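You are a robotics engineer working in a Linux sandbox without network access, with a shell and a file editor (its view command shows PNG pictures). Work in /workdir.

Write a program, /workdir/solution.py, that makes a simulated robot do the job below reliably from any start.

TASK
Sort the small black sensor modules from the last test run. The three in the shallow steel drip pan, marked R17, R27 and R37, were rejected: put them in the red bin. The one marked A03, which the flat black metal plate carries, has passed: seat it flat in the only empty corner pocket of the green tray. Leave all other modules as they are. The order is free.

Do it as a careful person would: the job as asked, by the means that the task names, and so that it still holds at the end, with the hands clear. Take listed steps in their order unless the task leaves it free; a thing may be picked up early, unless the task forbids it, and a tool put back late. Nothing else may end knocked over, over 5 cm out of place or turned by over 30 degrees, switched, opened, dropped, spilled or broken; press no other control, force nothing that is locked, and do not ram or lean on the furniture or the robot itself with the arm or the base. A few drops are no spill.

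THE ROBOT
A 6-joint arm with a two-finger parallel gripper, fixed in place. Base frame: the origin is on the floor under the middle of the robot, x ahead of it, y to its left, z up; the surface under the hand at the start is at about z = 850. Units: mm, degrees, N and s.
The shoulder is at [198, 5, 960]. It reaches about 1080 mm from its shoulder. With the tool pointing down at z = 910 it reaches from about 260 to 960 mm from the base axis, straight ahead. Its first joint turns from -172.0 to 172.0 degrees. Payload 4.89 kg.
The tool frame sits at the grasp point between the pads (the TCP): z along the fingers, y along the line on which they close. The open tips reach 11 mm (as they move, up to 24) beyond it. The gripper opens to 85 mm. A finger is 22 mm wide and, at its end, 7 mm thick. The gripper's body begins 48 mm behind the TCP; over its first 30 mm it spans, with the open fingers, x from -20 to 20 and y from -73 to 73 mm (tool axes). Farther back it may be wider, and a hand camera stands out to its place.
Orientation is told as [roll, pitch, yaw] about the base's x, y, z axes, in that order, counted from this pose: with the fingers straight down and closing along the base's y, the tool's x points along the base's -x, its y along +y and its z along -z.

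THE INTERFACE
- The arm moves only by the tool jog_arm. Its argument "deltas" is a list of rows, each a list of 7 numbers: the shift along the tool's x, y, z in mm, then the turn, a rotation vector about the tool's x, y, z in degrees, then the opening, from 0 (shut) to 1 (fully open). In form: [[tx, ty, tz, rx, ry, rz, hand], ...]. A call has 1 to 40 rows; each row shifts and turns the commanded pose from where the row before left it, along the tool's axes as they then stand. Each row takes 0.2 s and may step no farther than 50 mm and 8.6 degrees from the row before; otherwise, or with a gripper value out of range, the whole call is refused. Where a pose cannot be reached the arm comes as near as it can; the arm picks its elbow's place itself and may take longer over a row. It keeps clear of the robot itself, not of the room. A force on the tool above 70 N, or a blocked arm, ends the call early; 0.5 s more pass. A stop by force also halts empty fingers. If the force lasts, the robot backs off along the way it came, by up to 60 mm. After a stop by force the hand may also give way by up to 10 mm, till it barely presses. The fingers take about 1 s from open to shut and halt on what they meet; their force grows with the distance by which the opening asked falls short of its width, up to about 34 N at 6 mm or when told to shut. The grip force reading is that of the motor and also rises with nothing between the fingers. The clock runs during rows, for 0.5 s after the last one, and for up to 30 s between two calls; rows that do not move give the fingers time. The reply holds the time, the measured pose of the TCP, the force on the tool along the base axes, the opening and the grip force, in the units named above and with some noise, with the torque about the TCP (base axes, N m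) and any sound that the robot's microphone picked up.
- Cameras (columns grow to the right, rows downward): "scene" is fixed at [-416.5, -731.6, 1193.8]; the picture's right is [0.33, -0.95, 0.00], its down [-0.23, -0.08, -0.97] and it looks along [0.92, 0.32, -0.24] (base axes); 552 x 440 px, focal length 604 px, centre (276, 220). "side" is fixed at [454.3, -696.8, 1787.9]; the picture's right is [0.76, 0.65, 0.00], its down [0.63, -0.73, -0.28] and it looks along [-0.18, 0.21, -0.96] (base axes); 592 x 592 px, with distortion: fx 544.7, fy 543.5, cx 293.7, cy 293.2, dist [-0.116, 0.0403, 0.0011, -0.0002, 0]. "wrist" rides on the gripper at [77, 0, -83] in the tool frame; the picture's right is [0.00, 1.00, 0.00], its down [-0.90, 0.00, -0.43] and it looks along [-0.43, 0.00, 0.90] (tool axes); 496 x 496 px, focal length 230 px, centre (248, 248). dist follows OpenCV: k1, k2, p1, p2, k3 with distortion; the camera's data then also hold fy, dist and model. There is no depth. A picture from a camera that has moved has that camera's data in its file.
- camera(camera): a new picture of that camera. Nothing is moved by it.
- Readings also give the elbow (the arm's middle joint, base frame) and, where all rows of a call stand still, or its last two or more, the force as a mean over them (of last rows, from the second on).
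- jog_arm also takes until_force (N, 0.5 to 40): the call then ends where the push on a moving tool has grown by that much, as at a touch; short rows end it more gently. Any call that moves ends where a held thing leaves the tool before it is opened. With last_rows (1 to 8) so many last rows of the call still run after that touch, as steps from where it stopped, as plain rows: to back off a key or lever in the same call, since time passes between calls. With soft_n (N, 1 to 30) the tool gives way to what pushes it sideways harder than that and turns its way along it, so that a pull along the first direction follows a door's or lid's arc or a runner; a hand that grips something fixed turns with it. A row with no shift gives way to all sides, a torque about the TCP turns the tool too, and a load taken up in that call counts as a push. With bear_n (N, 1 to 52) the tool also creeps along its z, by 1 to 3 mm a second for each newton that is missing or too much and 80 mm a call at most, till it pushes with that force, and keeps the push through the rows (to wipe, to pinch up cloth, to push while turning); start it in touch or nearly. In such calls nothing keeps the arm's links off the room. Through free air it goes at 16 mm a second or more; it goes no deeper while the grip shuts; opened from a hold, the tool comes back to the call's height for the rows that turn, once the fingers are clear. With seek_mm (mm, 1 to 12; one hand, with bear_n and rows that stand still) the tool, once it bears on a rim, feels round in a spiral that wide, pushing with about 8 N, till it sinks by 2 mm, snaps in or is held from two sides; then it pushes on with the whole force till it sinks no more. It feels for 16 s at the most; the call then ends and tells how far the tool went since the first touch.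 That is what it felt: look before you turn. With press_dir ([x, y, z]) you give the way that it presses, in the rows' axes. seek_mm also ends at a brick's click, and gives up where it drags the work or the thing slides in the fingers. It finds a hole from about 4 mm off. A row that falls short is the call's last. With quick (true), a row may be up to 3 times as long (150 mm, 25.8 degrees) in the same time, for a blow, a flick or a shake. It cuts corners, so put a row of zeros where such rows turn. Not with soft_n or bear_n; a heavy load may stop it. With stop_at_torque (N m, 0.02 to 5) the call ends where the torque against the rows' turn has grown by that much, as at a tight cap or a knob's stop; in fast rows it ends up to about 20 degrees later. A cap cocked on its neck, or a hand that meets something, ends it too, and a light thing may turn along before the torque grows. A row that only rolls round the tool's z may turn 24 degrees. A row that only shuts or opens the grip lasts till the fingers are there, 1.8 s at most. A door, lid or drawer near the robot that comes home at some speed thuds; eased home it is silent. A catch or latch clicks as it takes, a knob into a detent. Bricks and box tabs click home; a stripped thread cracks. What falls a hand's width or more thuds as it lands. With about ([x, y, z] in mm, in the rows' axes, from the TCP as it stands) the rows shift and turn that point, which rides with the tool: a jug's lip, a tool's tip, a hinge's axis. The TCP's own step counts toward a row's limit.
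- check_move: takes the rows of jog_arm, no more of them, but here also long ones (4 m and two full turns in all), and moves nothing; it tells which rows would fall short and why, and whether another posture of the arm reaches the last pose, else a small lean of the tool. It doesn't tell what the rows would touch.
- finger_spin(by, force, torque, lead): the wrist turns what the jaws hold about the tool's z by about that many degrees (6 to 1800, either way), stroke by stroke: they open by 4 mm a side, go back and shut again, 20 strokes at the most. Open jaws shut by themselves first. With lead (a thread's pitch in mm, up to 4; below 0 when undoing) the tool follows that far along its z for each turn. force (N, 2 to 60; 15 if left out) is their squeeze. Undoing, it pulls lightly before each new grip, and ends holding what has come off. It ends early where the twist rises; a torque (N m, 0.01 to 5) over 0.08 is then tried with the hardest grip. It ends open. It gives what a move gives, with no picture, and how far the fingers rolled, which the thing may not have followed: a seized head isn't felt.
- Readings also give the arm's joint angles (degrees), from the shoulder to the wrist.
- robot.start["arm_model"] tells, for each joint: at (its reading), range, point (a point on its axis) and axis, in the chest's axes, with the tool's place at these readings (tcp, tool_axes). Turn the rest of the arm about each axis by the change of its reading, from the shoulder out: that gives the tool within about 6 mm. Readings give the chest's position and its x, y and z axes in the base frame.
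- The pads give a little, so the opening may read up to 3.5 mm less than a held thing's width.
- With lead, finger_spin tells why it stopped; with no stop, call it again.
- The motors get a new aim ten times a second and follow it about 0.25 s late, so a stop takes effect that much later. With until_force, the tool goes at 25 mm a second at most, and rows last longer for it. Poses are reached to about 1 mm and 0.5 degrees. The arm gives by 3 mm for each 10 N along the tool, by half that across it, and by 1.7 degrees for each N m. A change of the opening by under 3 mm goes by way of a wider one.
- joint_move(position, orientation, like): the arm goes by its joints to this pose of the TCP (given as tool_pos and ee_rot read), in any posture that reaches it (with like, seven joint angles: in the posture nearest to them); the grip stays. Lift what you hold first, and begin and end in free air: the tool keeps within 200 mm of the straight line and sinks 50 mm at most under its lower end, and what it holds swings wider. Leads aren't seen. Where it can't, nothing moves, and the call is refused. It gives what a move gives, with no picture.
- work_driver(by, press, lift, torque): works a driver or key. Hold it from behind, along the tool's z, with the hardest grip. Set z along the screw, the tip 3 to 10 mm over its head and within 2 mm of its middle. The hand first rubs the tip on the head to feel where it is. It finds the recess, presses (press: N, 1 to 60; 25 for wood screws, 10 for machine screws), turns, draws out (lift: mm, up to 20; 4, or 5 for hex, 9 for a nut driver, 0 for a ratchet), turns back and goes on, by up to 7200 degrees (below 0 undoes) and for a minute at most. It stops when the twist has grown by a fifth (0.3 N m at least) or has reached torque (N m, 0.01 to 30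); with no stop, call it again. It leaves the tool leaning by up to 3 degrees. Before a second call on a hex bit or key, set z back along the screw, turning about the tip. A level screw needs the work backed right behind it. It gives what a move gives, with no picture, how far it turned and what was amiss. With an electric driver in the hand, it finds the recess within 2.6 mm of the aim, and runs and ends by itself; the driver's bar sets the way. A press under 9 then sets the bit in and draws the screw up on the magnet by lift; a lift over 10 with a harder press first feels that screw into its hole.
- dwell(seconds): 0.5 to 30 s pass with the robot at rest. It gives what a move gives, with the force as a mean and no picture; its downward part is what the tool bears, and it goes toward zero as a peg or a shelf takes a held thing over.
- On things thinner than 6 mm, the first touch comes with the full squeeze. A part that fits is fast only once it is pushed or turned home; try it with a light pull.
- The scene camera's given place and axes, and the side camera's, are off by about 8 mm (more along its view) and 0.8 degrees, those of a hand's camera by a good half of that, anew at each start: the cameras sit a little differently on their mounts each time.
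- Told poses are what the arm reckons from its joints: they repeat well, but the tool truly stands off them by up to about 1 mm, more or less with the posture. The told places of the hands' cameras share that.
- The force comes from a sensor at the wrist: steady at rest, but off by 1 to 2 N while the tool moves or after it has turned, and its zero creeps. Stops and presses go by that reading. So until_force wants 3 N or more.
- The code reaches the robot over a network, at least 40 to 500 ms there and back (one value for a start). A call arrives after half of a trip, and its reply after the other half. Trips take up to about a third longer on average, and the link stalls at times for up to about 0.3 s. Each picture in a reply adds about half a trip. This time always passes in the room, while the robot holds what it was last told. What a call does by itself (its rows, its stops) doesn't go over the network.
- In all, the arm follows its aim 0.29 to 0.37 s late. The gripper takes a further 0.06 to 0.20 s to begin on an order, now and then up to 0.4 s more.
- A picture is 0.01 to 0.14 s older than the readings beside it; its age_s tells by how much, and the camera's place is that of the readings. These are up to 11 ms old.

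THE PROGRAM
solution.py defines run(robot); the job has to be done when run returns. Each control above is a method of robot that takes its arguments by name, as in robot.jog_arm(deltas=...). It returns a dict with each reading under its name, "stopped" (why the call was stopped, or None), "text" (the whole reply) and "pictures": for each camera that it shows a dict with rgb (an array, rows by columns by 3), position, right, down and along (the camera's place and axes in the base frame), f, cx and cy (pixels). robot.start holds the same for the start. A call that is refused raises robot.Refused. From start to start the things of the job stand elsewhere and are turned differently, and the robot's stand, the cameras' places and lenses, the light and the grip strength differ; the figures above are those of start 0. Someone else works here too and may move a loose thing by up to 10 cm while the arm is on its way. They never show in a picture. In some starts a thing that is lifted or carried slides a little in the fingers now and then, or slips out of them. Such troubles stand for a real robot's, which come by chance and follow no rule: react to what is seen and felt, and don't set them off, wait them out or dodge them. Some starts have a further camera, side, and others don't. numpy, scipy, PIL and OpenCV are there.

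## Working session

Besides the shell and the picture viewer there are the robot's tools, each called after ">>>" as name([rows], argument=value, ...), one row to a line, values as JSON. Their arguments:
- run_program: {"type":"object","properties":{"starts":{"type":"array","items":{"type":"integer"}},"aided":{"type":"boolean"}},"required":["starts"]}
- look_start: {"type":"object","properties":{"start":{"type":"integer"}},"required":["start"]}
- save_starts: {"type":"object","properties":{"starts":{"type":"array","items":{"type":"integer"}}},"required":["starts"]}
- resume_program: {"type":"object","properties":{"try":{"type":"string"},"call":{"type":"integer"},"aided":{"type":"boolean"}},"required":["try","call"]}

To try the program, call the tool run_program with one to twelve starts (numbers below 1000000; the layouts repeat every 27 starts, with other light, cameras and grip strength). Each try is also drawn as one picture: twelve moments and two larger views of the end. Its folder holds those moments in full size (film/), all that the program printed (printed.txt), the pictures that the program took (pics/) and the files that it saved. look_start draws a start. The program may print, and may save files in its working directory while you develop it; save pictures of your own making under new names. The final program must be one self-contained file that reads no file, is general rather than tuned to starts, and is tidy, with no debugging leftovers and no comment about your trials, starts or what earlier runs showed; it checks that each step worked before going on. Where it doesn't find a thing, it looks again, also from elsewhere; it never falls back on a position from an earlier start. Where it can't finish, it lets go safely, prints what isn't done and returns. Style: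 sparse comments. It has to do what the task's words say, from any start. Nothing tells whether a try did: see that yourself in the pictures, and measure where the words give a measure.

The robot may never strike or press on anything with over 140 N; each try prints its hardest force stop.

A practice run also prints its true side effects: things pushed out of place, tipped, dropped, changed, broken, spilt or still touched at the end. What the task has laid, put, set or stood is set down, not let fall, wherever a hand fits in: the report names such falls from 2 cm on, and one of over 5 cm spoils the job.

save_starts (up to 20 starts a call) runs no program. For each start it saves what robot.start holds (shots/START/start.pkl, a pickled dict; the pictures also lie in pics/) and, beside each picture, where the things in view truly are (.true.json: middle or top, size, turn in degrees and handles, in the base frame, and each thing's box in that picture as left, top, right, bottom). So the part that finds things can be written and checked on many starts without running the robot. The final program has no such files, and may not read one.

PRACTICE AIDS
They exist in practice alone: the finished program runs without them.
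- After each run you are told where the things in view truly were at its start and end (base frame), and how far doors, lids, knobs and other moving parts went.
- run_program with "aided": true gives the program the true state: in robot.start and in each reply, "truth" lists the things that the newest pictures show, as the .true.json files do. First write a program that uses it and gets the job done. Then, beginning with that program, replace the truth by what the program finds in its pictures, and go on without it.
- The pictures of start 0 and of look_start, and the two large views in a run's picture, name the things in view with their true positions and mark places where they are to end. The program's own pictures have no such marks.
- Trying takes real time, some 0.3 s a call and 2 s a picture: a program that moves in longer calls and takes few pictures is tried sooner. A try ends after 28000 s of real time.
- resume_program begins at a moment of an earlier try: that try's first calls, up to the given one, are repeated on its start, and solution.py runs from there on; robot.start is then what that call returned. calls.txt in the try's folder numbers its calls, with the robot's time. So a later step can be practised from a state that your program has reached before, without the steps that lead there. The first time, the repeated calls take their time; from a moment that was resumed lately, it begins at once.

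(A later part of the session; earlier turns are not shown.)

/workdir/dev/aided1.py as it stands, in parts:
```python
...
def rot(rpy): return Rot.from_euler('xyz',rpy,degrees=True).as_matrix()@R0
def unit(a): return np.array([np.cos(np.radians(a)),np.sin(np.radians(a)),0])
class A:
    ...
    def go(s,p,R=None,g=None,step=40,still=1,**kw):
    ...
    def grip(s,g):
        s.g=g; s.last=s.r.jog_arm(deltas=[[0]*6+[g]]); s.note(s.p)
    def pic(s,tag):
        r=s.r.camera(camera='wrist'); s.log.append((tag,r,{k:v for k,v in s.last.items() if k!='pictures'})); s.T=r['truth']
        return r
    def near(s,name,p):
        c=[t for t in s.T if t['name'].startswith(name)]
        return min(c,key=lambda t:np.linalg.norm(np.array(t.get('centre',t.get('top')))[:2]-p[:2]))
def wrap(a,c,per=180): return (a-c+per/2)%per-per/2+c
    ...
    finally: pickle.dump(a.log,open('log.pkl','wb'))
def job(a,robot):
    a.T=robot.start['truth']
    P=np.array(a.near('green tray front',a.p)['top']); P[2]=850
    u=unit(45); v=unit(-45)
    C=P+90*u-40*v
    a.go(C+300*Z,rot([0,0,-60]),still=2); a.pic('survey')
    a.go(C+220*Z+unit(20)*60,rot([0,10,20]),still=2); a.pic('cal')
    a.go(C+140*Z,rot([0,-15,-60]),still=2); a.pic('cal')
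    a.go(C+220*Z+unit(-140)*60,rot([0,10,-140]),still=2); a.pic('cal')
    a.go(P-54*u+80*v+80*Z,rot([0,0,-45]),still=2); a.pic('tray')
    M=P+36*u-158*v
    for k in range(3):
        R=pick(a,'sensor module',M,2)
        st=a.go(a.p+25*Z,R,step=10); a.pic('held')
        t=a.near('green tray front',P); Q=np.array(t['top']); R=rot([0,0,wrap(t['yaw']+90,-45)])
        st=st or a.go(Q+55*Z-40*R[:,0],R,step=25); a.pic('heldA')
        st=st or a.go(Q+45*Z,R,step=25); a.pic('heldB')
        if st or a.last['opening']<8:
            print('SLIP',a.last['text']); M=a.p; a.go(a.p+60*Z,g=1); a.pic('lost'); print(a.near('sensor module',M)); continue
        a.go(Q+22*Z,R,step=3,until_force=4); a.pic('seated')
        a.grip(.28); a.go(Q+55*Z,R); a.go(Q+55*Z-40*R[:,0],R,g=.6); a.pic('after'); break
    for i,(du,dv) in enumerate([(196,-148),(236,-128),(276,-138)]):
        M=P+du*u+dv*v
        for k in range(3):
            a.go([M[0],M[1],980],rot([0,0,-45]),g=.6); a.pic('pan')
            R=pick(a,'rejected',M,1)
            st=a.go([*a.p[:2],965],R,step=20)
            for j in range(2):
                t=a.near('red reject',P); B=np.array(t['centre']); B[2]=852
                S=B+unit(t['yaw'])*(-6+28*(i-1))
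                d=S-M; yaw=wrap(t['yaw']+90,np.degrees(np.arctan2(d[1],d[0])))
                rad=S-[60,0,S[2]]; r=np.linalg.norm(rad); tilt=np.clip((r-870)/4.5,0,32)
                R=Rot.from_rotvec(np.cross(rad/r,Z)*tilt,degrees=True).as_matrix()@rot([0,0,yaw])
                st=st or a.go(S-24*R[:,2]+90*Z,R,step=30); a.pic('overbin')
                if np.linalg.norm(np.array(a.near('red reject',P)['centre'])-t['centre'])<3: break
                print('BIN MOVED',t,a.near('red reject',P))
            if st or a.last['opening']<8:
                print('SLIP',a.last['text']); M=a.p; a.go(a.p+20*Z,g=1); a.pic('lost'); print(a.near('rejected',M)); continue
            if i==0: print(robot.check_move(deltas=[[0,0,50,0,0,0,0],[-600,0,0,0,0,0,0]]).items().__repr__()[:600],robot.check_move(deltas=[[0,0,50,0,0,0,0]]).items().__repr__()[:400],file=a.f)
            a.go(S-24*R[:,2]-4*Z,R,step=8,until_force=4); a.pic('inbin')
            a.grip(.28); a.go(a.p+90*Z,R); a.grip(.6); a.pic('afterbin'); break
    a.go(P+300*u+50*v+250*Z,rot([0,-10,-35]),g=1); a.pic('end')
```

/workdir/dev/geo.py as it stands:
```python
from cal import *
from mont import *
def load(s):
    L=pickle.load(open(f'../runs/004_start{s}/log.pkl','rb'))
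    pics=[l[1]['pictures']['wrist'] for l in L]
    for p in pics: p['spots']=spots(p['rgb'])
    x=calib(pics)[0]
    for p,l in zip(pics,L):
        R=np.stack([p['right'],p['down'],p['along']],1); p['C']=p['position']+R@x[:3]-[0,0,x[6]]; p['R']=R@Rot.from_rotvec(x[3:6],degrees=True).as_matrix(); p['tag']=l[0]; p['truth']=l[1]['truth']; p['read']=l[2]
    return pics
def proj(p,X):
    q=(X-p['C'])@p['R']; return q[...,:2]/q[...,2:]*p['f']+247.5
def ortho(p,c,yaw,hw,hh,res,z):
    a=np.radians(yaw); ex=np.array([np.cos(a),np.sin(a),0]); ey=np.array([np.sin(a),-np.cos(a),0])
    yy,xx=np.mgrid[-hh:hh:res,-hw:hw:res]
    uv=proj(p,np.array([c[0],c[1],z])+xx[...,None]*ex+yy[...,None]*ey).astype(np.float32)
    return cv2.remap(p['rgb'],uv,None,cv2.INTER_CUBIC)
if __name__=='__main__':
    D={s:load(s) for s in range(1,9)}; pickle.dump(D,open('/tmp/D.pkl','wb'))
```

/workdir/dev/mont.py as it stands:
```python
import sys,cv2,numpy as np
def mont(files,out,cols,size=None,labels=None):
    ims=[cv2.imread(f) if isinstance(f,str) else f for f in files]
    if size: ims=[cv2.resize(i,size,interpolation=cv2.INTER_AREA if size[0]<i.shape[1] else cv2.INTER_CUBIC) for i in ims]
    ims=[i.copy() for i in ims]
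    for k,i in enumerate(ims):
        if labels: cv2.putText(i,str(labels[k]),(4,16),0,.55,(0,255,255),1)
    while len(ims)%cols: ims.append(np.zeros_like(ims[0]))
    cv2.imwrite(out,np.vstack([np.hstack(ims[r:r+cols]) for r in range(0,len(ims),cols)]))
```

View /tmp/a.png

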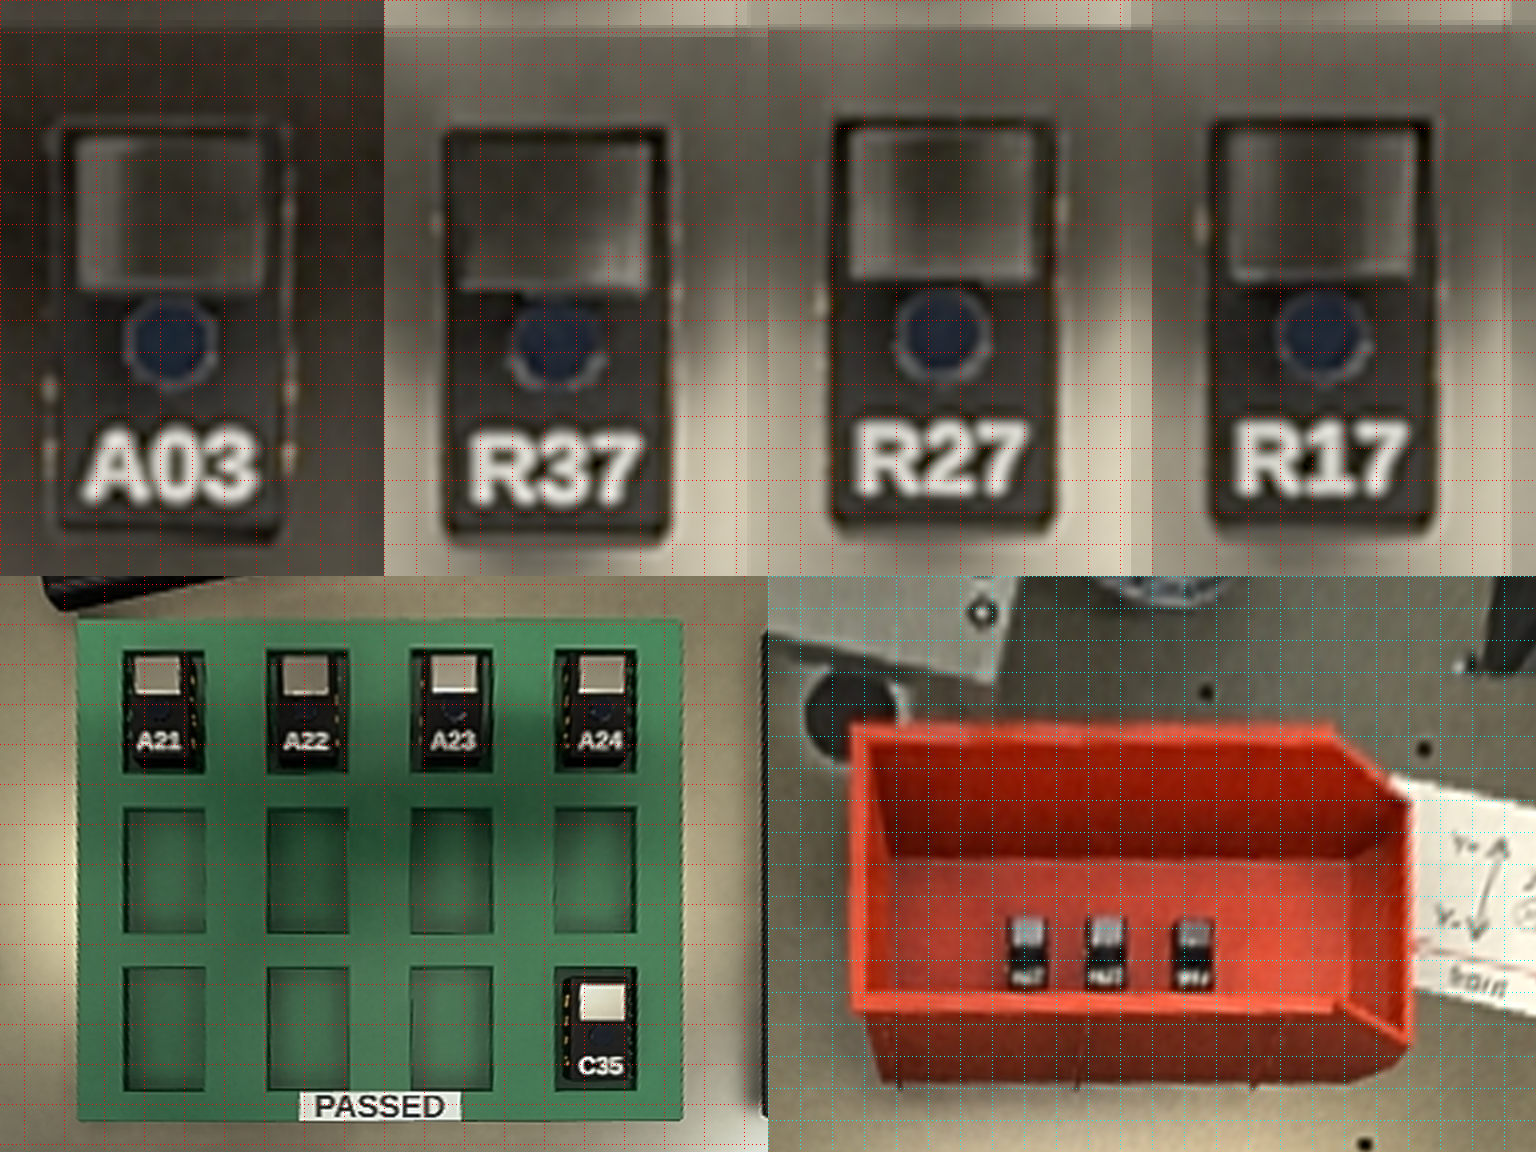

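```bash
cd /workdir; python - <<'E'
s=open('dev/aided1.py').read()
s=s[:s.index('def job(')]+'''
def job(a,robot):
    a.T=robot.start['truth']
    P=np.array(a.near('green tray front',a.p)['top']); P[2]=850
    u=unit(45); v=unit(-45)
    C=P+90*u-40*v
    a.go(C+300*Z,rot([0,0,-60]),still=2); a.pic('survey')
    a.go(C+220*Z+unit(20)*60,rot([0,10,20]),still=2); a.pic('cal')
    a.go(C+140*Z,rot([0,-15,-60]),still=2); a.pic('cal')
    a.go(C+220*Z+unit(-140)*60,rot([0,10,-140]),still=2); a.pic('cal')
    a.go(P-54*u+80*v+80*Z,rot([0,0,-45]),still=2); a.pic('tray')
    me=lambda: [t for t in a.last['truth'] if t['name']=='sensor module'][0]
    def views(tag):
        t=me(); M=np.array(t['centre']); R=rot([0,0,-45]); print(tag,t['centre'],t['yaw'],t['tilt'],t['size'],t['foot_top_z'],file=log)
        a.go(M+100*Z+45*v,R,g=1,still=2); a.pic(tag+'H')
        a.go(M+35*Z+45*v,R,g=1,still=2); a.pic(tag)
    def grab():
        t=me(); M=np.array(t['centre']); R=rot([0,0,wrap(t['yaw']+90,-45)])
        a.go(M+50*Z,R,g=.35); a.go([M[0],M[1],t['foot_top_z'][0]+25.5],R,step=10); a.grip(0); return R
    log=open('drops.txt','w')
    F=P-100*u-130*v
    def roll(dst,tag):
        t=me(); M=np.array(t['centre']); yaw=wrap(t['yaw'],-45) if tag=='side' else -45
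        R1=rot([0,-25,yaw]); R2=rot([0,55,yaw]); h=t['foot_top_z']
        low=lambda R: max(-(R@np.array([x,0,24.3]))[2] for x in (-11,11))
        p=M-R1@[0,0,19]; p[2]=h[0]+.7+low(R1); p[:2]=(M-R1@[5,0,22])[:2]
        a.go(p+40*Z,R1,g=.5); a.go(p,R1,step=6,until_force=5); a.grip(0); loc=R1.T@(M-a.p); print('grip',a.last['opening'],loc,file=log)
        a.go(a.p+30*Z,R1,step=10); q=dst-R2@loc
        a.go(q+40*Z,R2); a.go(q+2*Z,R2,step=4,until_force=4); print(me(),a.last['stopped'],file=log); a.grip(.5); a.go(a.p+50*Z,R2); views(tag)
    R=grab(); a.go(a.p+30*Z,R); R=rot([0,0,45]); a.go(F+60*Z,R); a.go(F+22*Z,R,step=4,until_force=4); a.grip(.35); a.go(F+60*Z,R); views('bench')
    roll(F,'side'); roll(F,'back')
    for dst,tag in ((P+36*u-158*v+3*Z,'backplate'),(F,'back2')):
        t=me(); M=np.array(t['centre']); R=rot([0,0,45]); a.go(M+50*Z,R,g=.35); a.go([M[0],M[1],t['foot_top_z'][0]+25.5],R,step=10); a.grip(0)
        a.go(a.p+30*Z,R); a.go(dst+60*Z,R); a.go(dst+22*Z,R,step=4,until_force=4); a.grip(.35); a.go(dst+60*Z,R); views(tag)
    roll(P+36*u-158*v+3*Z,'sideplate'); roll(F,'upright')
    for k,(h,dst) in enumerate([(25,F),(25,P-20*v),(25,P-12*u+6*v),(80,F),(80,F+30*u),(80,P+36*u-128*v),(80,P+168*u-138*v),(80,F)]):
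        R=grab(); a.go(a.p+h*Z,R); R=rot([0,0,-45+13*k-30]); q=dst+(h+25)*Z; a.go(q-35*u,R)
        d=R.T@u*15
        a.last=robot.jog_arm(deltas=[[*d,0,0,0,0]]*2+[[*d,0,0,0,.4]]*4); a.g=.4; views(f'drop{k}_{h}')
    log.close()
'''
open('solution.py','w').write(s)
E
```

```text
(no output)
```

>>> run_program(starts=[7], aided=true)

```text
start 7: the program ran to its end; ended at 345 s after 174 calls; force stops 0; side effects: nest part right tipped; nest part right was dropped, not set down; sensor module was let fall 8 cm into its place; picture: runs/005_start7/film.png
truly, at the start (base frame, mm): rejected sensor module middle [368.0, -339.0, 858.0], turned -135.0 degrees; red reject bin middle [856.0, -348.0, 875.0], turned 168.0 degrees; rejected sensor module middle [347.0, -375.0, 858.0], turned -135.0 degrees; rejected sensor module middle [304.0, -389.0, 858.0], turned -135.0 degrees; sensor module middle [184.0, -495.0, 857.0], turned -135.0 degrees; green tray front left pocket top [270.0, -632.0, 853.0], turned -135.0 degrees; steel drip pan middle [339.0, -368.0, 854.0], turned -135.0 degrees; black shim plate middle [184.0, -495.0, 851.0], turned -135.0 degrees; hex key middle [347.0, -573.0, 852.0], turned -115.0 degrees; foam swab middle [417.0, -591.0, 854.0], turned -120.0 degrees; sensor module middle [327.0, -689.0, 857.0], turned -135.0 degrees; top drawer middle [488.0, -281.0, 706.0], slid to 0.0 (shut 0.0, open 380.0)
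truly, at the end (base frame, mm): rejected sensor module middle [368.0, -339.0, 858.0], turned -135.0 degrees; red reject bin middle [856.0, -348.0, 875.0], turned 168.0 degrees; rejected sensor module middle [347.0, -375.0, 858.0], turned -135.0 degrees; rejected sensor module middle [304.0, -389.0, 858.0], turned -135.0 degrees; sensor module middle [105.0, -616.0, 854.0], turned -74.0 degrees; green tray front left pocket top [270.0, -632.0, 853.0], turned -135.0 degrees; sensor module middle [194.0, -709.0, 857.0], turned -135.0 degrees; sensor module middle [147.0, -756.0, 857.0], turned -135.0 degrees; green module tray middle [260.0, -699.0, 854.0], turned -135.0 degrees; sensor module middle [175.0, -784.0, 857.0], turned -135.0 degrees; black shim plate middle [184.0, -495.0, 851.0], turned -135.0 degrees; sensor module middle [250.0, -765.0, 857.0], turned -135.0 degrees; sensor module middle [96.0, -807.0, 857.0], turned -135.0 degrees; sensor module middle [276.0, -739.0, 857.0], turned -135.0 degrees; black module tray middle [137.0, -822.0, 854.0], turned -135.0 degrees; sensor module middle [203.0, -812.0, 857.0], turned -135.0 degrees
truly, parts that move: top drawer slides from 0 (shut) to 380 (open) mm: 0 at the start, 0 to 0 on the way, 0 at the end
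```

```bash
cd /workdir; cp solution.py dev/aided2.py; cat runs/005_start7/drops.txt | cut -c1-220; cd dev; python -c "
from mont import *
import pickle
L=pickle.load(open(f'../runs/005_start7/log.pkl','rb'))[5:]
L=[l for l in L if not l[0].endswith('H')]
mont([(255*(l[1]['pictures']['wrist']['rgb'][155:255,198:298,::-1]/255)**.7).astype(np.uint8) for l in L],'/tmp/a.png',5,(280,280),[l[0] for l in L])
"
```

```text
bench [108.0, -611.0, 854.0] -45.0 0 [15.0, 26.0, 9.0] [850.0, 859.0]
grip 26.0 [ 5.55188194  0.07071068 23.45083382]
{'name': 'sensor module', 'centre': [108.0, -611.0, 864.0], 'size': [15.0, 26.0, 9.0], 'yaw': -45.0, 'tilt': 80, 'foot_top_z': [856.0, 872.0]} stopped in row 12: the force on the tool changed by as much as was asked; the
side [120.0, -620.0, 854.0] 135.0 180 [15.0, 26.0, 9.0] [850.0, 859.0]
grip 26.0 [ 4.91379715 -0.07071068 23.08635089]
{'name': 'sensor module', 'centre': [107.0, -610.0, 864.0], 'size': [15.0, 26.0, 9.0], 'yaw': 134.0, 'tilt': 100, 'foot_top_z': [856.0, 872.0]} stopped in row 13: the force on the tool changed by as much as was asked; th
back [109.0, -612.0, 857.0] -35.0 90 [15.0, 26.0, 9.0] [850.0, 865.0]
backplate [184.0, -495.0, 860.0] -163.0 90 [15.0, 26.0, 9.0] [853.0, 868.0]
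back2 [108.0, -612.0, 857.0] 164.0 90 [15.0, 26.0, 9.0] [850.0, 865.0]
grip 26.0 [ 4.28541295  0.49497475 20.40025088]
{'name': 'sensor module', 'centre': [184.0, -495.0, 868.0], 'size': [15.0, 26.0, 9.0], 'yaw': -45.0, 'tilt': 10, 'foot_top_z': [862.0, 874.0]} stopped in row 12: the force on the tool changed by as much as was asked; the
sideplate [183.0, -495.0, 857.0] -45.0 0 [15.0, 26.0, 9.0] [853.0, 862.0]
grip 26.0 [ 4.8278877   1.20208153 23.23674892]
{'name': 'sensor module', 'centre': [107.0, -611.0, 863.0], 'size': [15.0, 26.0, 9.0], 'yaw': -44.0, 'tilt': 80, 'foot_top_z': [855.0, 871.0]} stopped in row 12: the force on the tool changed by as much as was asked; the
upright [116.0, -621.0, 854.0] 135.0 180 [15.0, 26.0, 9.0] [850.0, 859.0]
drop0_25 [103.0, -617.0, 854.0] -165.0 180 [15.0, 26.0, 9.0] [850.0, 859.0]
drop1_25 [254.0, -619.0, 862.0] -152.0 180 [15.0, 26.0, 9.0] [857.0, 866.0]
drop2_25 [263.0, -647.0, 862.0] -155.0 180 [15.0, 26.0, 9.0] [857.0, 866.0]
drop3_80 [110.0, -608.0, 854.0] -126.0 180 [15.0, 26.0, 9.0] [850.0, 859.0]
drop4_80 [109.0, -585.0, 857.0] -179.0 90 [15.0, 26.0, 9.0] [850.0, 865.0]
drop5_80 [303.0, -572.0, 854.0] -12.0 0 [15.0, 26.0, 9.0] [850.0, 859.0]
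drop6_80 [283.0, -456.0, 854.0] -150.0 180 [15.0, 26.0, 9.0] [850.0, 859.0]
drop7_80 [105.0, -616.0, 854.0] -74.0 180 [15.0, 26.0, 9.0] [850.0, 859.0]
```

View /tmp/a.png

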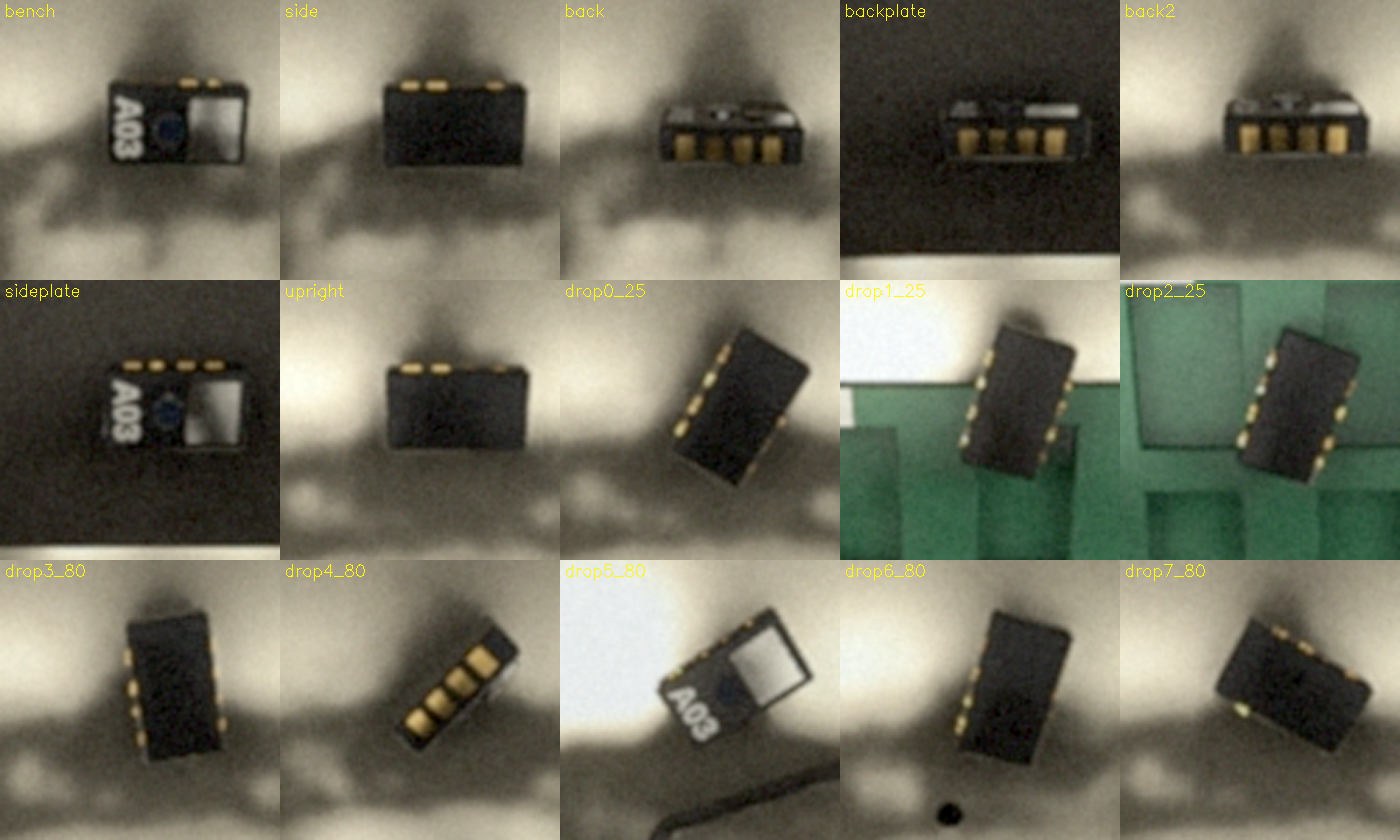

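```bash
cd /workdir; grep -v '^  ' runs/005_start7/moves.txt | grep -v 'None$' | cut -c1-250 | head; grep -c . runs/005_start7/moves.txt;  cat > solution.py <<'E'
def run(robot):
    for i in range(20):
        r=robot.dwell(seconds=30)
        extra=[k for k in r if k not in robot.start and k!='mean force']
        if extra: print(r['clock'],[(k,r[k]) for k in extra if 'allow' not in k] or '',end=';')
E
```

```text
262
```

>>> run_program(starts=[7], aided=true)

```text
start 7: the program ran to its end; ended at 614 s after 20 calls; force stops 0; side effects: none; picture: runs/006_start7/film.png
truly, at the start (base frame, mm): rejected sensor module middle [368.0, -339.0, 858.0], turned -135.0 degrees; red reject bin middle [856.0, -348.0, 875.0], turned 168.0 degrees; rejected sensor module middle [347.0, -375.0, 858.0], turned -135.0 degrees; rejected sensor module middle [304.0, -389.0, 858.0], turned -135.0 degrees; sensor module middle [184.0, -495.0, 857.0], turned -135.0 degrees; green tray front left pocket top [270.0, -632.0, 853.0], turned -135.0 degrees; steel drip pan middle [339.0, -368.0, 854.0], turned -135.0 degrees; black shim plate middle [184.0, -495.0, 851.0], turned -135.0 degrees; hex key middle [347.0, -573.0, 852.0], turned -115.0 degrees; foam swab middle [417.0, -591.0, 854.0], turned -120.0 degrees; sensor module middle [327.0, -689.0, 857.0], turned -135.0 degrees; top drawer middle [488.0, -281.0, 706.0], slid to 0.0 (shut 0.0, open 380.0)
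truly, at the end (base frame, mm): rejected sensor module middle [368.0, -339.0, 858.0], turned -135.0 degrees; red reject bin middle [856.0, -348.0, 875.0], turned 168.0 degrees; rejected sensor module middle [347.0, -375.0, 858.0], turned -135.0 degrees; rejected sensor module middle [304.0, -389.0, 858.0], turned -135.0 degrees; sensor module middle [184.0, -495.0, 857.0], turned -135.0 degrees; green tray front left pocket top [270.0, -632.0, 853.0], turned -135.0 degrees; steel drip pan middle [339.0, -368.0, 854.0], turned -135.0 degrees; black shim plate middle [184.0, -495.0, 851.0], turned -135.0 degrees; hex key middle [347.0, -573.0, 852.0], turned -115.0 degrees; foam swab middle [417.0, -591.0, 854.0], turned -120.0 degrees; sensor module middle [327.0, -689.0, 857.0], turned -135.0 degrees; top drawer middle [488.0, -281.0, 706.0], slid to 0.0 (shut 0.0, open 380.0)
truly, parts that move: top drawer slides from 0 (shut) to 380 (open) mm: 0 at the start, 0 to 0 on the way, 0 at the end
```

View /workdir/runs/005_start7/film.png

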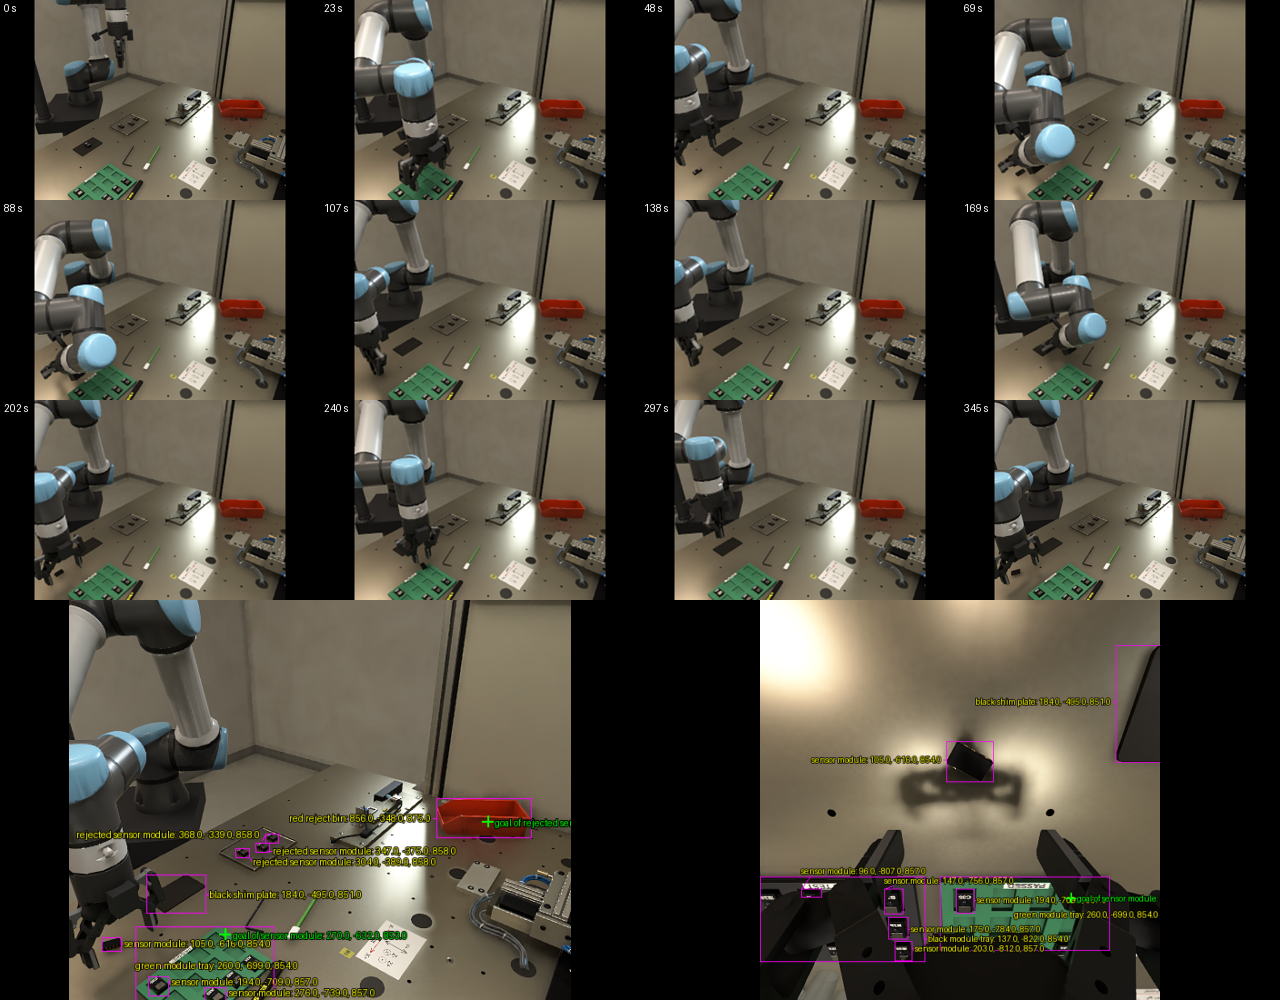

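```bash
cd /workdir; cat > solution.py <<'E'
def run(robot):
    seen=None
    for i in range(60):
        r=robot.jog_arm(deltas=([[0,0,5,0,0,0,1]]*5+[[0,0,-5,0,0,0,1]]*5)*4)
        extra=[(k,r[k]) for k in r if k not in robot.start and k!='mean force' and 'allow' not in k]
        if extra: print(r['clock'],extra)
        n=[t for t in r['truth'] if 'nest' in t['name']]
        if n!=seen: print(r['clock'],n); seen=n
E
```

```text
(no output)
```

>>> run_program(starts=[7,23], aided=true)

```text
start 7: the program ran to its end; ended at 531 s after 60 calls; force stops 0; side effects: none; picture: runs/007_start7/film.png
truly, at the start (base frame, mm): rejected sensor module middle [368.0, -339.0, 858.0], turned -135.0 degrees; red reject bin middle [856.0, -348.0, 875.0], turned 168.0 degrees; rejected sensor module middle [347.0, -375.0, 858.0], turned -135.0 degrees; rejected sensor module middle [304.0, -389.0, 858.0], turned -135.0 degrees; sensor module middle [184.0, -495.0, 857.0], turned -135.0 degrees; green tray front left pocket top [270.0, -632.0, 853.0], turned -135.0 degrees; steel drip pan middle [339.0, -368.0, 854.0], turned -135.0 degrees; black shim plate middle [184.0, -495.0, 851.0], turned -135.0 degrees; hex key middle [347.0, -573.0, 852.0], turned -115.0 degrees; foam swab middle [417.0, -591.0, 854.0], turned -120.0 degrees; sensor module middle [327.0, -689.0, 857.0], turned -135.0 degrees; top drawer middle [488.0, -281.0, 706.0], slid to 0.0 (shut 0.0, open 380.0)
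truly, at the end (base frame, mm): rejected sensor module middle [368.0, -339.0, 858.0], turned -135.0 degrees; red reject bin middle [856.0, -348.0, 875.0], turned 168.0 degrees; rejected sensor module middle [347.0, -375.0, 858.0], turned -135.0 degrees; rejected sensor module middle [304.0, -389.0, 858.0], turned -135.0 degrees; sensor module middle [184.0, -495.0, 857.0], turned -135.0 degrees; green tray front left pocket top [270.0, -632.0, 853.0], turned -135.0 degrees; steel drip pan middle [339.0, -368.0, 854.0], turned -135.0 degrees; black shim plate middle [184.0, -495.0, 851.0], turned -135.0 degrees; hex key middle [347.0, -573.0, 852.0], turned -115.0 degrees; foam swab middle [417.0, -591.0, 854.0], turned -120.0 degrees; sensor module middle [327.0, -689.0, 857.0], turned -135.0 degrees; top drawer middle [488.0, -281.0, 706.0], slid to 0.0 (shut 0.0, open 380.0)
truly, parts that move: top drawer slides from 0 (shut) to 380 (open) mm: 0 at the start, 0 to 0 on the way, 0 at the end
8.8 []

start 23: the program ran to its end; ended at 524 s after 60 calls; force stops 0; side effects: none; picture: runs/007_start23/film.png
truly, at the start (base frame, mm): rejected sensor module middle [368.0, -410.0, 858.0], turned -135.0 degrees; red reject bin middle [843.0, -481.0, 875.0], turned 73.0 degrees; rejected sensor module middle [347.0, -445.0, 858.0], turned -135.0 degrees; rejected sensor module middle [304.0, -460.0, 858.0], turned -135.0 degrees; sensor module middle [184.0, -566.0, 857.0], turned -135.0 degrees; green tray front left pocket top [270.0, -703.0, 853.0], turned -135.0 degrees; red main switch middle [38.0, -974.0, 905.0], turned to 90.0 degrees (shut 0.0, open 90.0); sensor module middle [70.0, -903.0, 857.0], turned -135.0 degrees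; sensor module middle [96.0, -878.0, 857.0], turned -135.0 degrees; blue air valve middle [-5.0, -1018.0, 905.0], turned to 90.0 degrees (shut 0.0, open 90.0); sensor module middle [121.0, -852.0, 857.0], turned -135.0 degrees; sensor module middle [147.0, -827.0, 857.0], turned -135.0 degrees; sensor module middle [124.0, -906.0, 857.0], turned -135.0 degrees; black module tray middle [137.0, -893.0, 854.0], turned -135.0 degrees; black reservoir valve middle [-49.0, -1062.0, 905.0], turned to 0.0 degrees (shut 0.0, open 90.0); sensor module middle [149.0, -880.0, 857.0], turned -135.0 degrees
truly, at the end (base frame, mm): rejected sensor module middle [368.0, -410.0, 858.0], turned -135.0 degrees; red reject bin middle [843.0, -481.0, 875.0], turned 73.0 degrees; rejected sensor module middle [347.0, -445.0, 858.0], turned -135.0 degrees; rejected sensor module middle [304.0, -460.0, 858.0], turned -135.0 degrees; sensor module middle [184.0, -566.0, 857.0], turned -135.0 degrees; green tray front left pocket top [270.0, -703.0, 853.0], turned -135.0 degrees; red main switch middle [38.0, -974.0, 905.0], turned to 90.0 degrees (shut 0.0, open 90.0); sensor module middle [70.0, -903.0, 857.0], turned -135.0 degrees; sensor module middle [96.0, -878.0, 857.0], turned -135.0 degrees; blue air valve middle [-5.0, -1018.0, 905.0], turned to 90.0 degrees (shut 0.0, open 90.0); sensor module middle [121.0, -852.0, 857.0], turned -135.0 degrees; sensor module middle [147.0, -827.0, 857.0], turned -135.0 degrees; sensor module middle [124.0, -906.0, 857.0], turned -135.0 degrees; black module tray middle [137.0, -893.0, 854.0], turned -135.0 degrees; black reservoir valve middle [-49.0, -1062.0, 905.0], turned to 0.0 degrees (shut 0.0, open 90.0); sensor module middle [149.0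, -880.0, 857.0], turned -135.0 degrees
truly, parts that move: red main switch turns from 0 (shut) to 90 (open) degrees: 90 at the start, 90 to 90 on the way, 90 at the end; blue air valve turns from 0 (shut) to 90 (open) degrees: 90 at the start, 90 to 90 on the way, 90 at the end; black reservoir valve turns from 0 (shut) to 90 (open) degrees: 0 at the start, 0 to 0 on the way, 0 at the end
8.8 []
```

```bash
cd /workdir; awk 'NR%12==0{printf "%s:%s ",$1,$2}' runs/005_start7/calls.txt; cat > solution.py <<'E'
def run(robot):
    pass
E
```

```text
12:28.4 24:55.3 36:80.5 48:107.1 60:133.1 72:157.5 84:182.7 96:209.4 108:229.5 120:248.8 132:267.2 144:284.4 156:309.6 168:332.9 
```

>>> resume_program(try="005_start7", call=116)

```text
start 7: the program ran to its end; ended at 242 s after 0 calls; force stops 0; side effects: nest part right tipped; picture: runs/008_start7/film.png
truly, at the start (base frame, mm): rejected sensor module middle [368.0, -339.0, 858.0], turned -135.0 degrees; red reject bin middle [856.0, -348.0, 875.0], turned 168.0 degrees; rejected sensor module middle [347.0, -375.0, 858.0], turned -135.0 degrees; rejected sensor module middle [304.0, -389.0, 858.0], turned -135.0 degrees; sensor module middle [184.0, -495.0, 857.0], turned -135.0 degrees; green tray front left pocket top [270.0, -632.0, 853.0], turned -135.0 degrees; steel drip pan middle [339.0, -368.0, 854.0], turned -135.0 degrees; black shim plate middle [184.0, -495.0, 851.0], turned -135.0 degrees; hex key middle [347.0, -573.0, 852.0], turned -115.0 degrees; foam swab middle [417.0, -591.0, 854.0], turned -120.0 degrees; sensor module middle [327.0, -689.0, 857.0], turned -135.0 degrees; top drawer middle [488.0, -281.0, 706.0], slid to 0.0 (shut 0.0, open 380.0)
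truly, at the end (base frame, mm): rejected sensor module middle [368.0, -339.0, 858.0], turned -135.0 degrees; red reject bin middle [856.0, -348.0, 875.0], turned 168.0 degrees; rejected sensor module middle [347.0, -375.0, 858.0], turned -135.0 degrees; rejected sensor module middle [304.0, -389.0, 858.0], turned -135.0 degrees; sensor module middle [254.0, -619.0, 862.0], turned -152.0 degrees; green tray front left pocket top [270.0, -632.0, 853.0], turned -135.0 degrees; green module tray middle [260.0, -699.0, 854.0], turned -135.0 degrees; hex key middle [347.0, -573.0, 852.0], turned -115.0 degrees; sensor module middle [327.0, -689.0, 857.0], turned -135.0 degrees; sensor module middle [301.0, -714.0, 857.0], turned -135.0 degrees; sensor module middle [194.0, -709.0, 857.0], turned -135.0 degrees; sensor module middle [276.0, -739.0, 857.0], turned -135.0 degrees; black shim plate middle [184.0, -495.0, 851.0], turned -135.0 degrees; sensor module middle [250.0, -765.0, 857.0], turned -135.0 degrees; foam swab middle [417.0, -591.0, 854.0], turned -120.0 degrees; sensor module middle [147.0, -756.0, 857.0], turned -135.0 degrees
truly, parts that move: top drawer slides from 0 (shut) to 380 (open) mm: 0 at the start, 0 to 0 on the way, 0 at the end
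```

>>> resume_program(try="005_start7", call=50)

```text
start 7: the program ran to its end; ended at 110 s after 0 calls; force stops 0; side effects: nest part right tipped; nest part right is still touched; picture: runs/009_start7/film.png
truly, at the start (base frame, mm): rejected sensor module middle [368.0, -339.0, 858.0], turned -135.0 degrees; red reject bin middle [856.0, -348.0, 875.0], turned 168.0 degrees; rejected sensor module middle [347.0, -375.0, 858.0], turned -135.0 degrees; rejected sensor module middle [304.0, -389.0, 858.0], turned -135.0 degrees; sensor module middle [184.0, -495.0, 857.0], turned -135.0 degrees; green tray front left pocket top [270.0, -632.0, 853.0], turned -135.0 degrees; steel drip pan middle [339.0, -368.0, 854.0], turned -135.0 degrees; black shim plate middle [184.0, -495.0, 851.0], turned -135.0 degrees; hex key middle [347.0, -573.0, 852.0], turned -115.0 degrees; foam swab middle [417.0, -591.0, 854.0], turned -120.0 degrees; sensor module middle [327.0, -689.0, 857.0], turned -135.0 degrees; top drawer middle [488.0, -281.0, 706.0], slid to 0.0 (shut 0.0, open 380.0)
truly, at the end (base frame, mm): rejected sensor module middle [368.0, -339.0, 858.0], turned -135.0 degrees; red reject bin middle [856.0, -348.0, 875.0], turned 168.0 degrees; rejected sensor module middle [347.0, -375.0, 858.0], turned -135.0 degrees; rejected sensor module middle [304.0, -389.0, 858.0], turned -135.0 degrees; sensor module middle [109.0, -612.0, 888.0], turned 147.0 degrees; green tray front left pocket top [270.0, -632.0, 853.0], turned -135.0 degrees; sensor module middle [194.0, -709.0, 857.0], turned -135.0 degrees; black shim plate middle [184.0, -495.0, 851.0], turned -135.0 degrees; sensor module middle [147.0, -756.0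, 857.0], turned -135.0 degrees; sensor module middle [121.0, -781.0, 857.0], turned -135.0 degrees; green module tray middle [260.0, -699.0, 854.0], turned -135.0 degrees; sensor module middle [250.0, -765.0, 857.0], turned -135.0 degrees; sensor module middle [276.0, -739.0, 857.0], turned -135.0 degrees; black module tray middle [137.0, -822.0, 854.0], turned -135.0 degrees; sensor module middle [301.0, -714.0, 857.0], turned -135.0 degrees; sensor module middle [203.0, -812.0, 857.0], turned -135.0 degrees
truly, parts that move: top drawer slides from 0 (shut) to 380 (open) mm: 0 at the start, 0 to 0 on the way, 0 at the end
```

>>> resume_program(try="005_start7", call=98)

```text
start 7: the program ran to its end; ended at 212 s after 0 calls; force stops 0; side effects: nest part right tipped; nest part right is still touched; picture: runs/010_start7/film.png
truly, at the start (base frame, mm): rejected sensor module middle [368.0, -339.0, 858.0], turned -135.0 degrees; red reject bin middle [856.0, -348.0, 875.0], turned 168.0 degrees; rejected sensor module middle [347.0, -375.0, 858.0], turned -135.0 degrees; rejected sensor module middle [304.0, -389.0, 858.0], turned -135.0 degrees; sensor module middle [184.0, -495.0, 857.0], turned -135.0 degrees; green tray front left pocket top [270.0, -632.0, 853.0], turned -135.0 degrees; steel drip pan middle [339.0, -368.0, 854.0], turned -135.0 degrees; black shim plate middle [184.0, -495.0, 851.0], turned -135.0 degrees; hex key middle [347.0, -573.0, 852.0], turned -115.0 degrees; foam swab middle [417.0, -591.0, 854.0], turned -120.0 degrees; sensor module middle [327.0, -689.0, 857.0], turned -135.0 degrees; top drawer middle [488.0, -281.0, 706.0], slid to 0.0 (shut 0.0, open 380.0)
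truly, at the end (base frame, mm): rejected sensor module middle [368.0, -339.0, 858.0], turned -135.0 degrees; red reject bin middle [856.0, -348.0, 875.0], turned 168.0 degrees; rejected sensor module middle [347.0, -375.0, 858.0], turned -135.0 degrees; rejected sensor module middle [304.0, -389.0, 858.0], turned -135.0 degrees; sensor module middle [117.0, -621.0, 879.0], turned 135.0 degrees; green tray front left pocket top [270.0, -632.0, 853.0], turned -135.0 degrees; sensor module middle [194.0, -709.0, 857.0], turned -135.0 degrees; sensor module middle [147.0, -756.0, 857.0], turned -135.0 degrees; black shim plate middle [184.0, -495.0, 851.0], turned -135.0 degrees; sensor module middle [121.0, -781.0, 857.0], turned -135.0 degrees; green module tray middle [260.0, -699.0, 854.0], turned -135.0 degrees; sensor module middle [175.0, -784.0, 857.0], turned -135.0 degrees; sensor module middle [149.0, -810.0, 857.0], turned -135.0 degrees; sensor module middle [250.0, -765.0, 857.0], turned -135.0 degrees; sensor module middle [276.0, -739.0, 857.0], turned -135.0 degrees; black module tray middle [137.0, -822.0, 854.0], turned -135.0 degrees
truly, parts that move: top drawer slides from 0 (shut) to 380 (open) mm: 0 at the start, 0 to 0 on the way, 0 at the end
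```

```bash
cd /workdir/dev; cat > g3.py <<'E'
from geo import *
import json
u=np.array([1,1,0])/2**.5; v=np.array([1,-1,0])/2**.5; Z=np.array([0,0,1.])
def cam(s,name):
    p=pickle.load(open(f'../shots/{s}/start.pkl','rb'))['pictures'][name]
    P=[t['top'] for t in json.load(open(f'../shots/{s}/pics/000_wrist.true.json'))['things'] if 'pocket' in t['name']][0]
    return p,np.array([P[0],P[1],850])
def ray(s,name,x,y):
    p,P=cam(s,name); B=np.array([u,v,Z])
    d=p['right']*(x-p['cx'])/p['f']+p['down']*(y-p['cy'])/p['f']+p['along']
    return B@(p['position']-P),B@d/np.linalg.norm(d)
def ground(*a):
    c,d=ray(*a); return (c-d*c[2]/d[2]).round()
def tri(*rs):
    A=sum(np.eye(3)-np.outer(d,d) for c,d in rs); b=sum((np.eye(3)-np.outer(d,d))@c for c,d in rs); X=np.linalg.solve(A,b); return X.round(),[round(np.linalg.norm(np.cross(X-c,d))) for c,d in rs]
print('hood lower left front',tri(ray(3,'scene',1597-1104,98),ray(5,'scene',1041-552,536-440),ray(12,'scene',1542-1104,1434-1320)))
D=pickle.load(open('/tmp/D.pkl','rb'))
ims=[]
for s,i in ((3,-1),(6,0)):
    p=D[s][i]; P=np.array([t['top'] for t in p['truth'] if 'pocket' in t['name']][0])
    im=ortho(p,P+400*u+100*v,45,400,400,1,850)[...,::-1].copy(); im=(255*(im/255)**.7).astype(np.uint8); im[::100,::4]=(255,255,0); im[::4,::100]=(255,255,0); ims.append(im)
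mont(ims,'/tmp/a.png',2)
for s,i in ((3,-1),(6,0)):
    p=D[s][i]; P=np.array([t['top'] for t in p['truth'] if 'pocket' in t['name']][0]); print(np.array([u,v,Z])@(p['C']-P))
E
python g3.py
```

```text
hood lower left front (array([306., 419., 368.]), [9, 7, 15])
[286.30888603 -45.33995473 316.87184451]
[ 109.7895097  -112.99409112  386.91978435]
```

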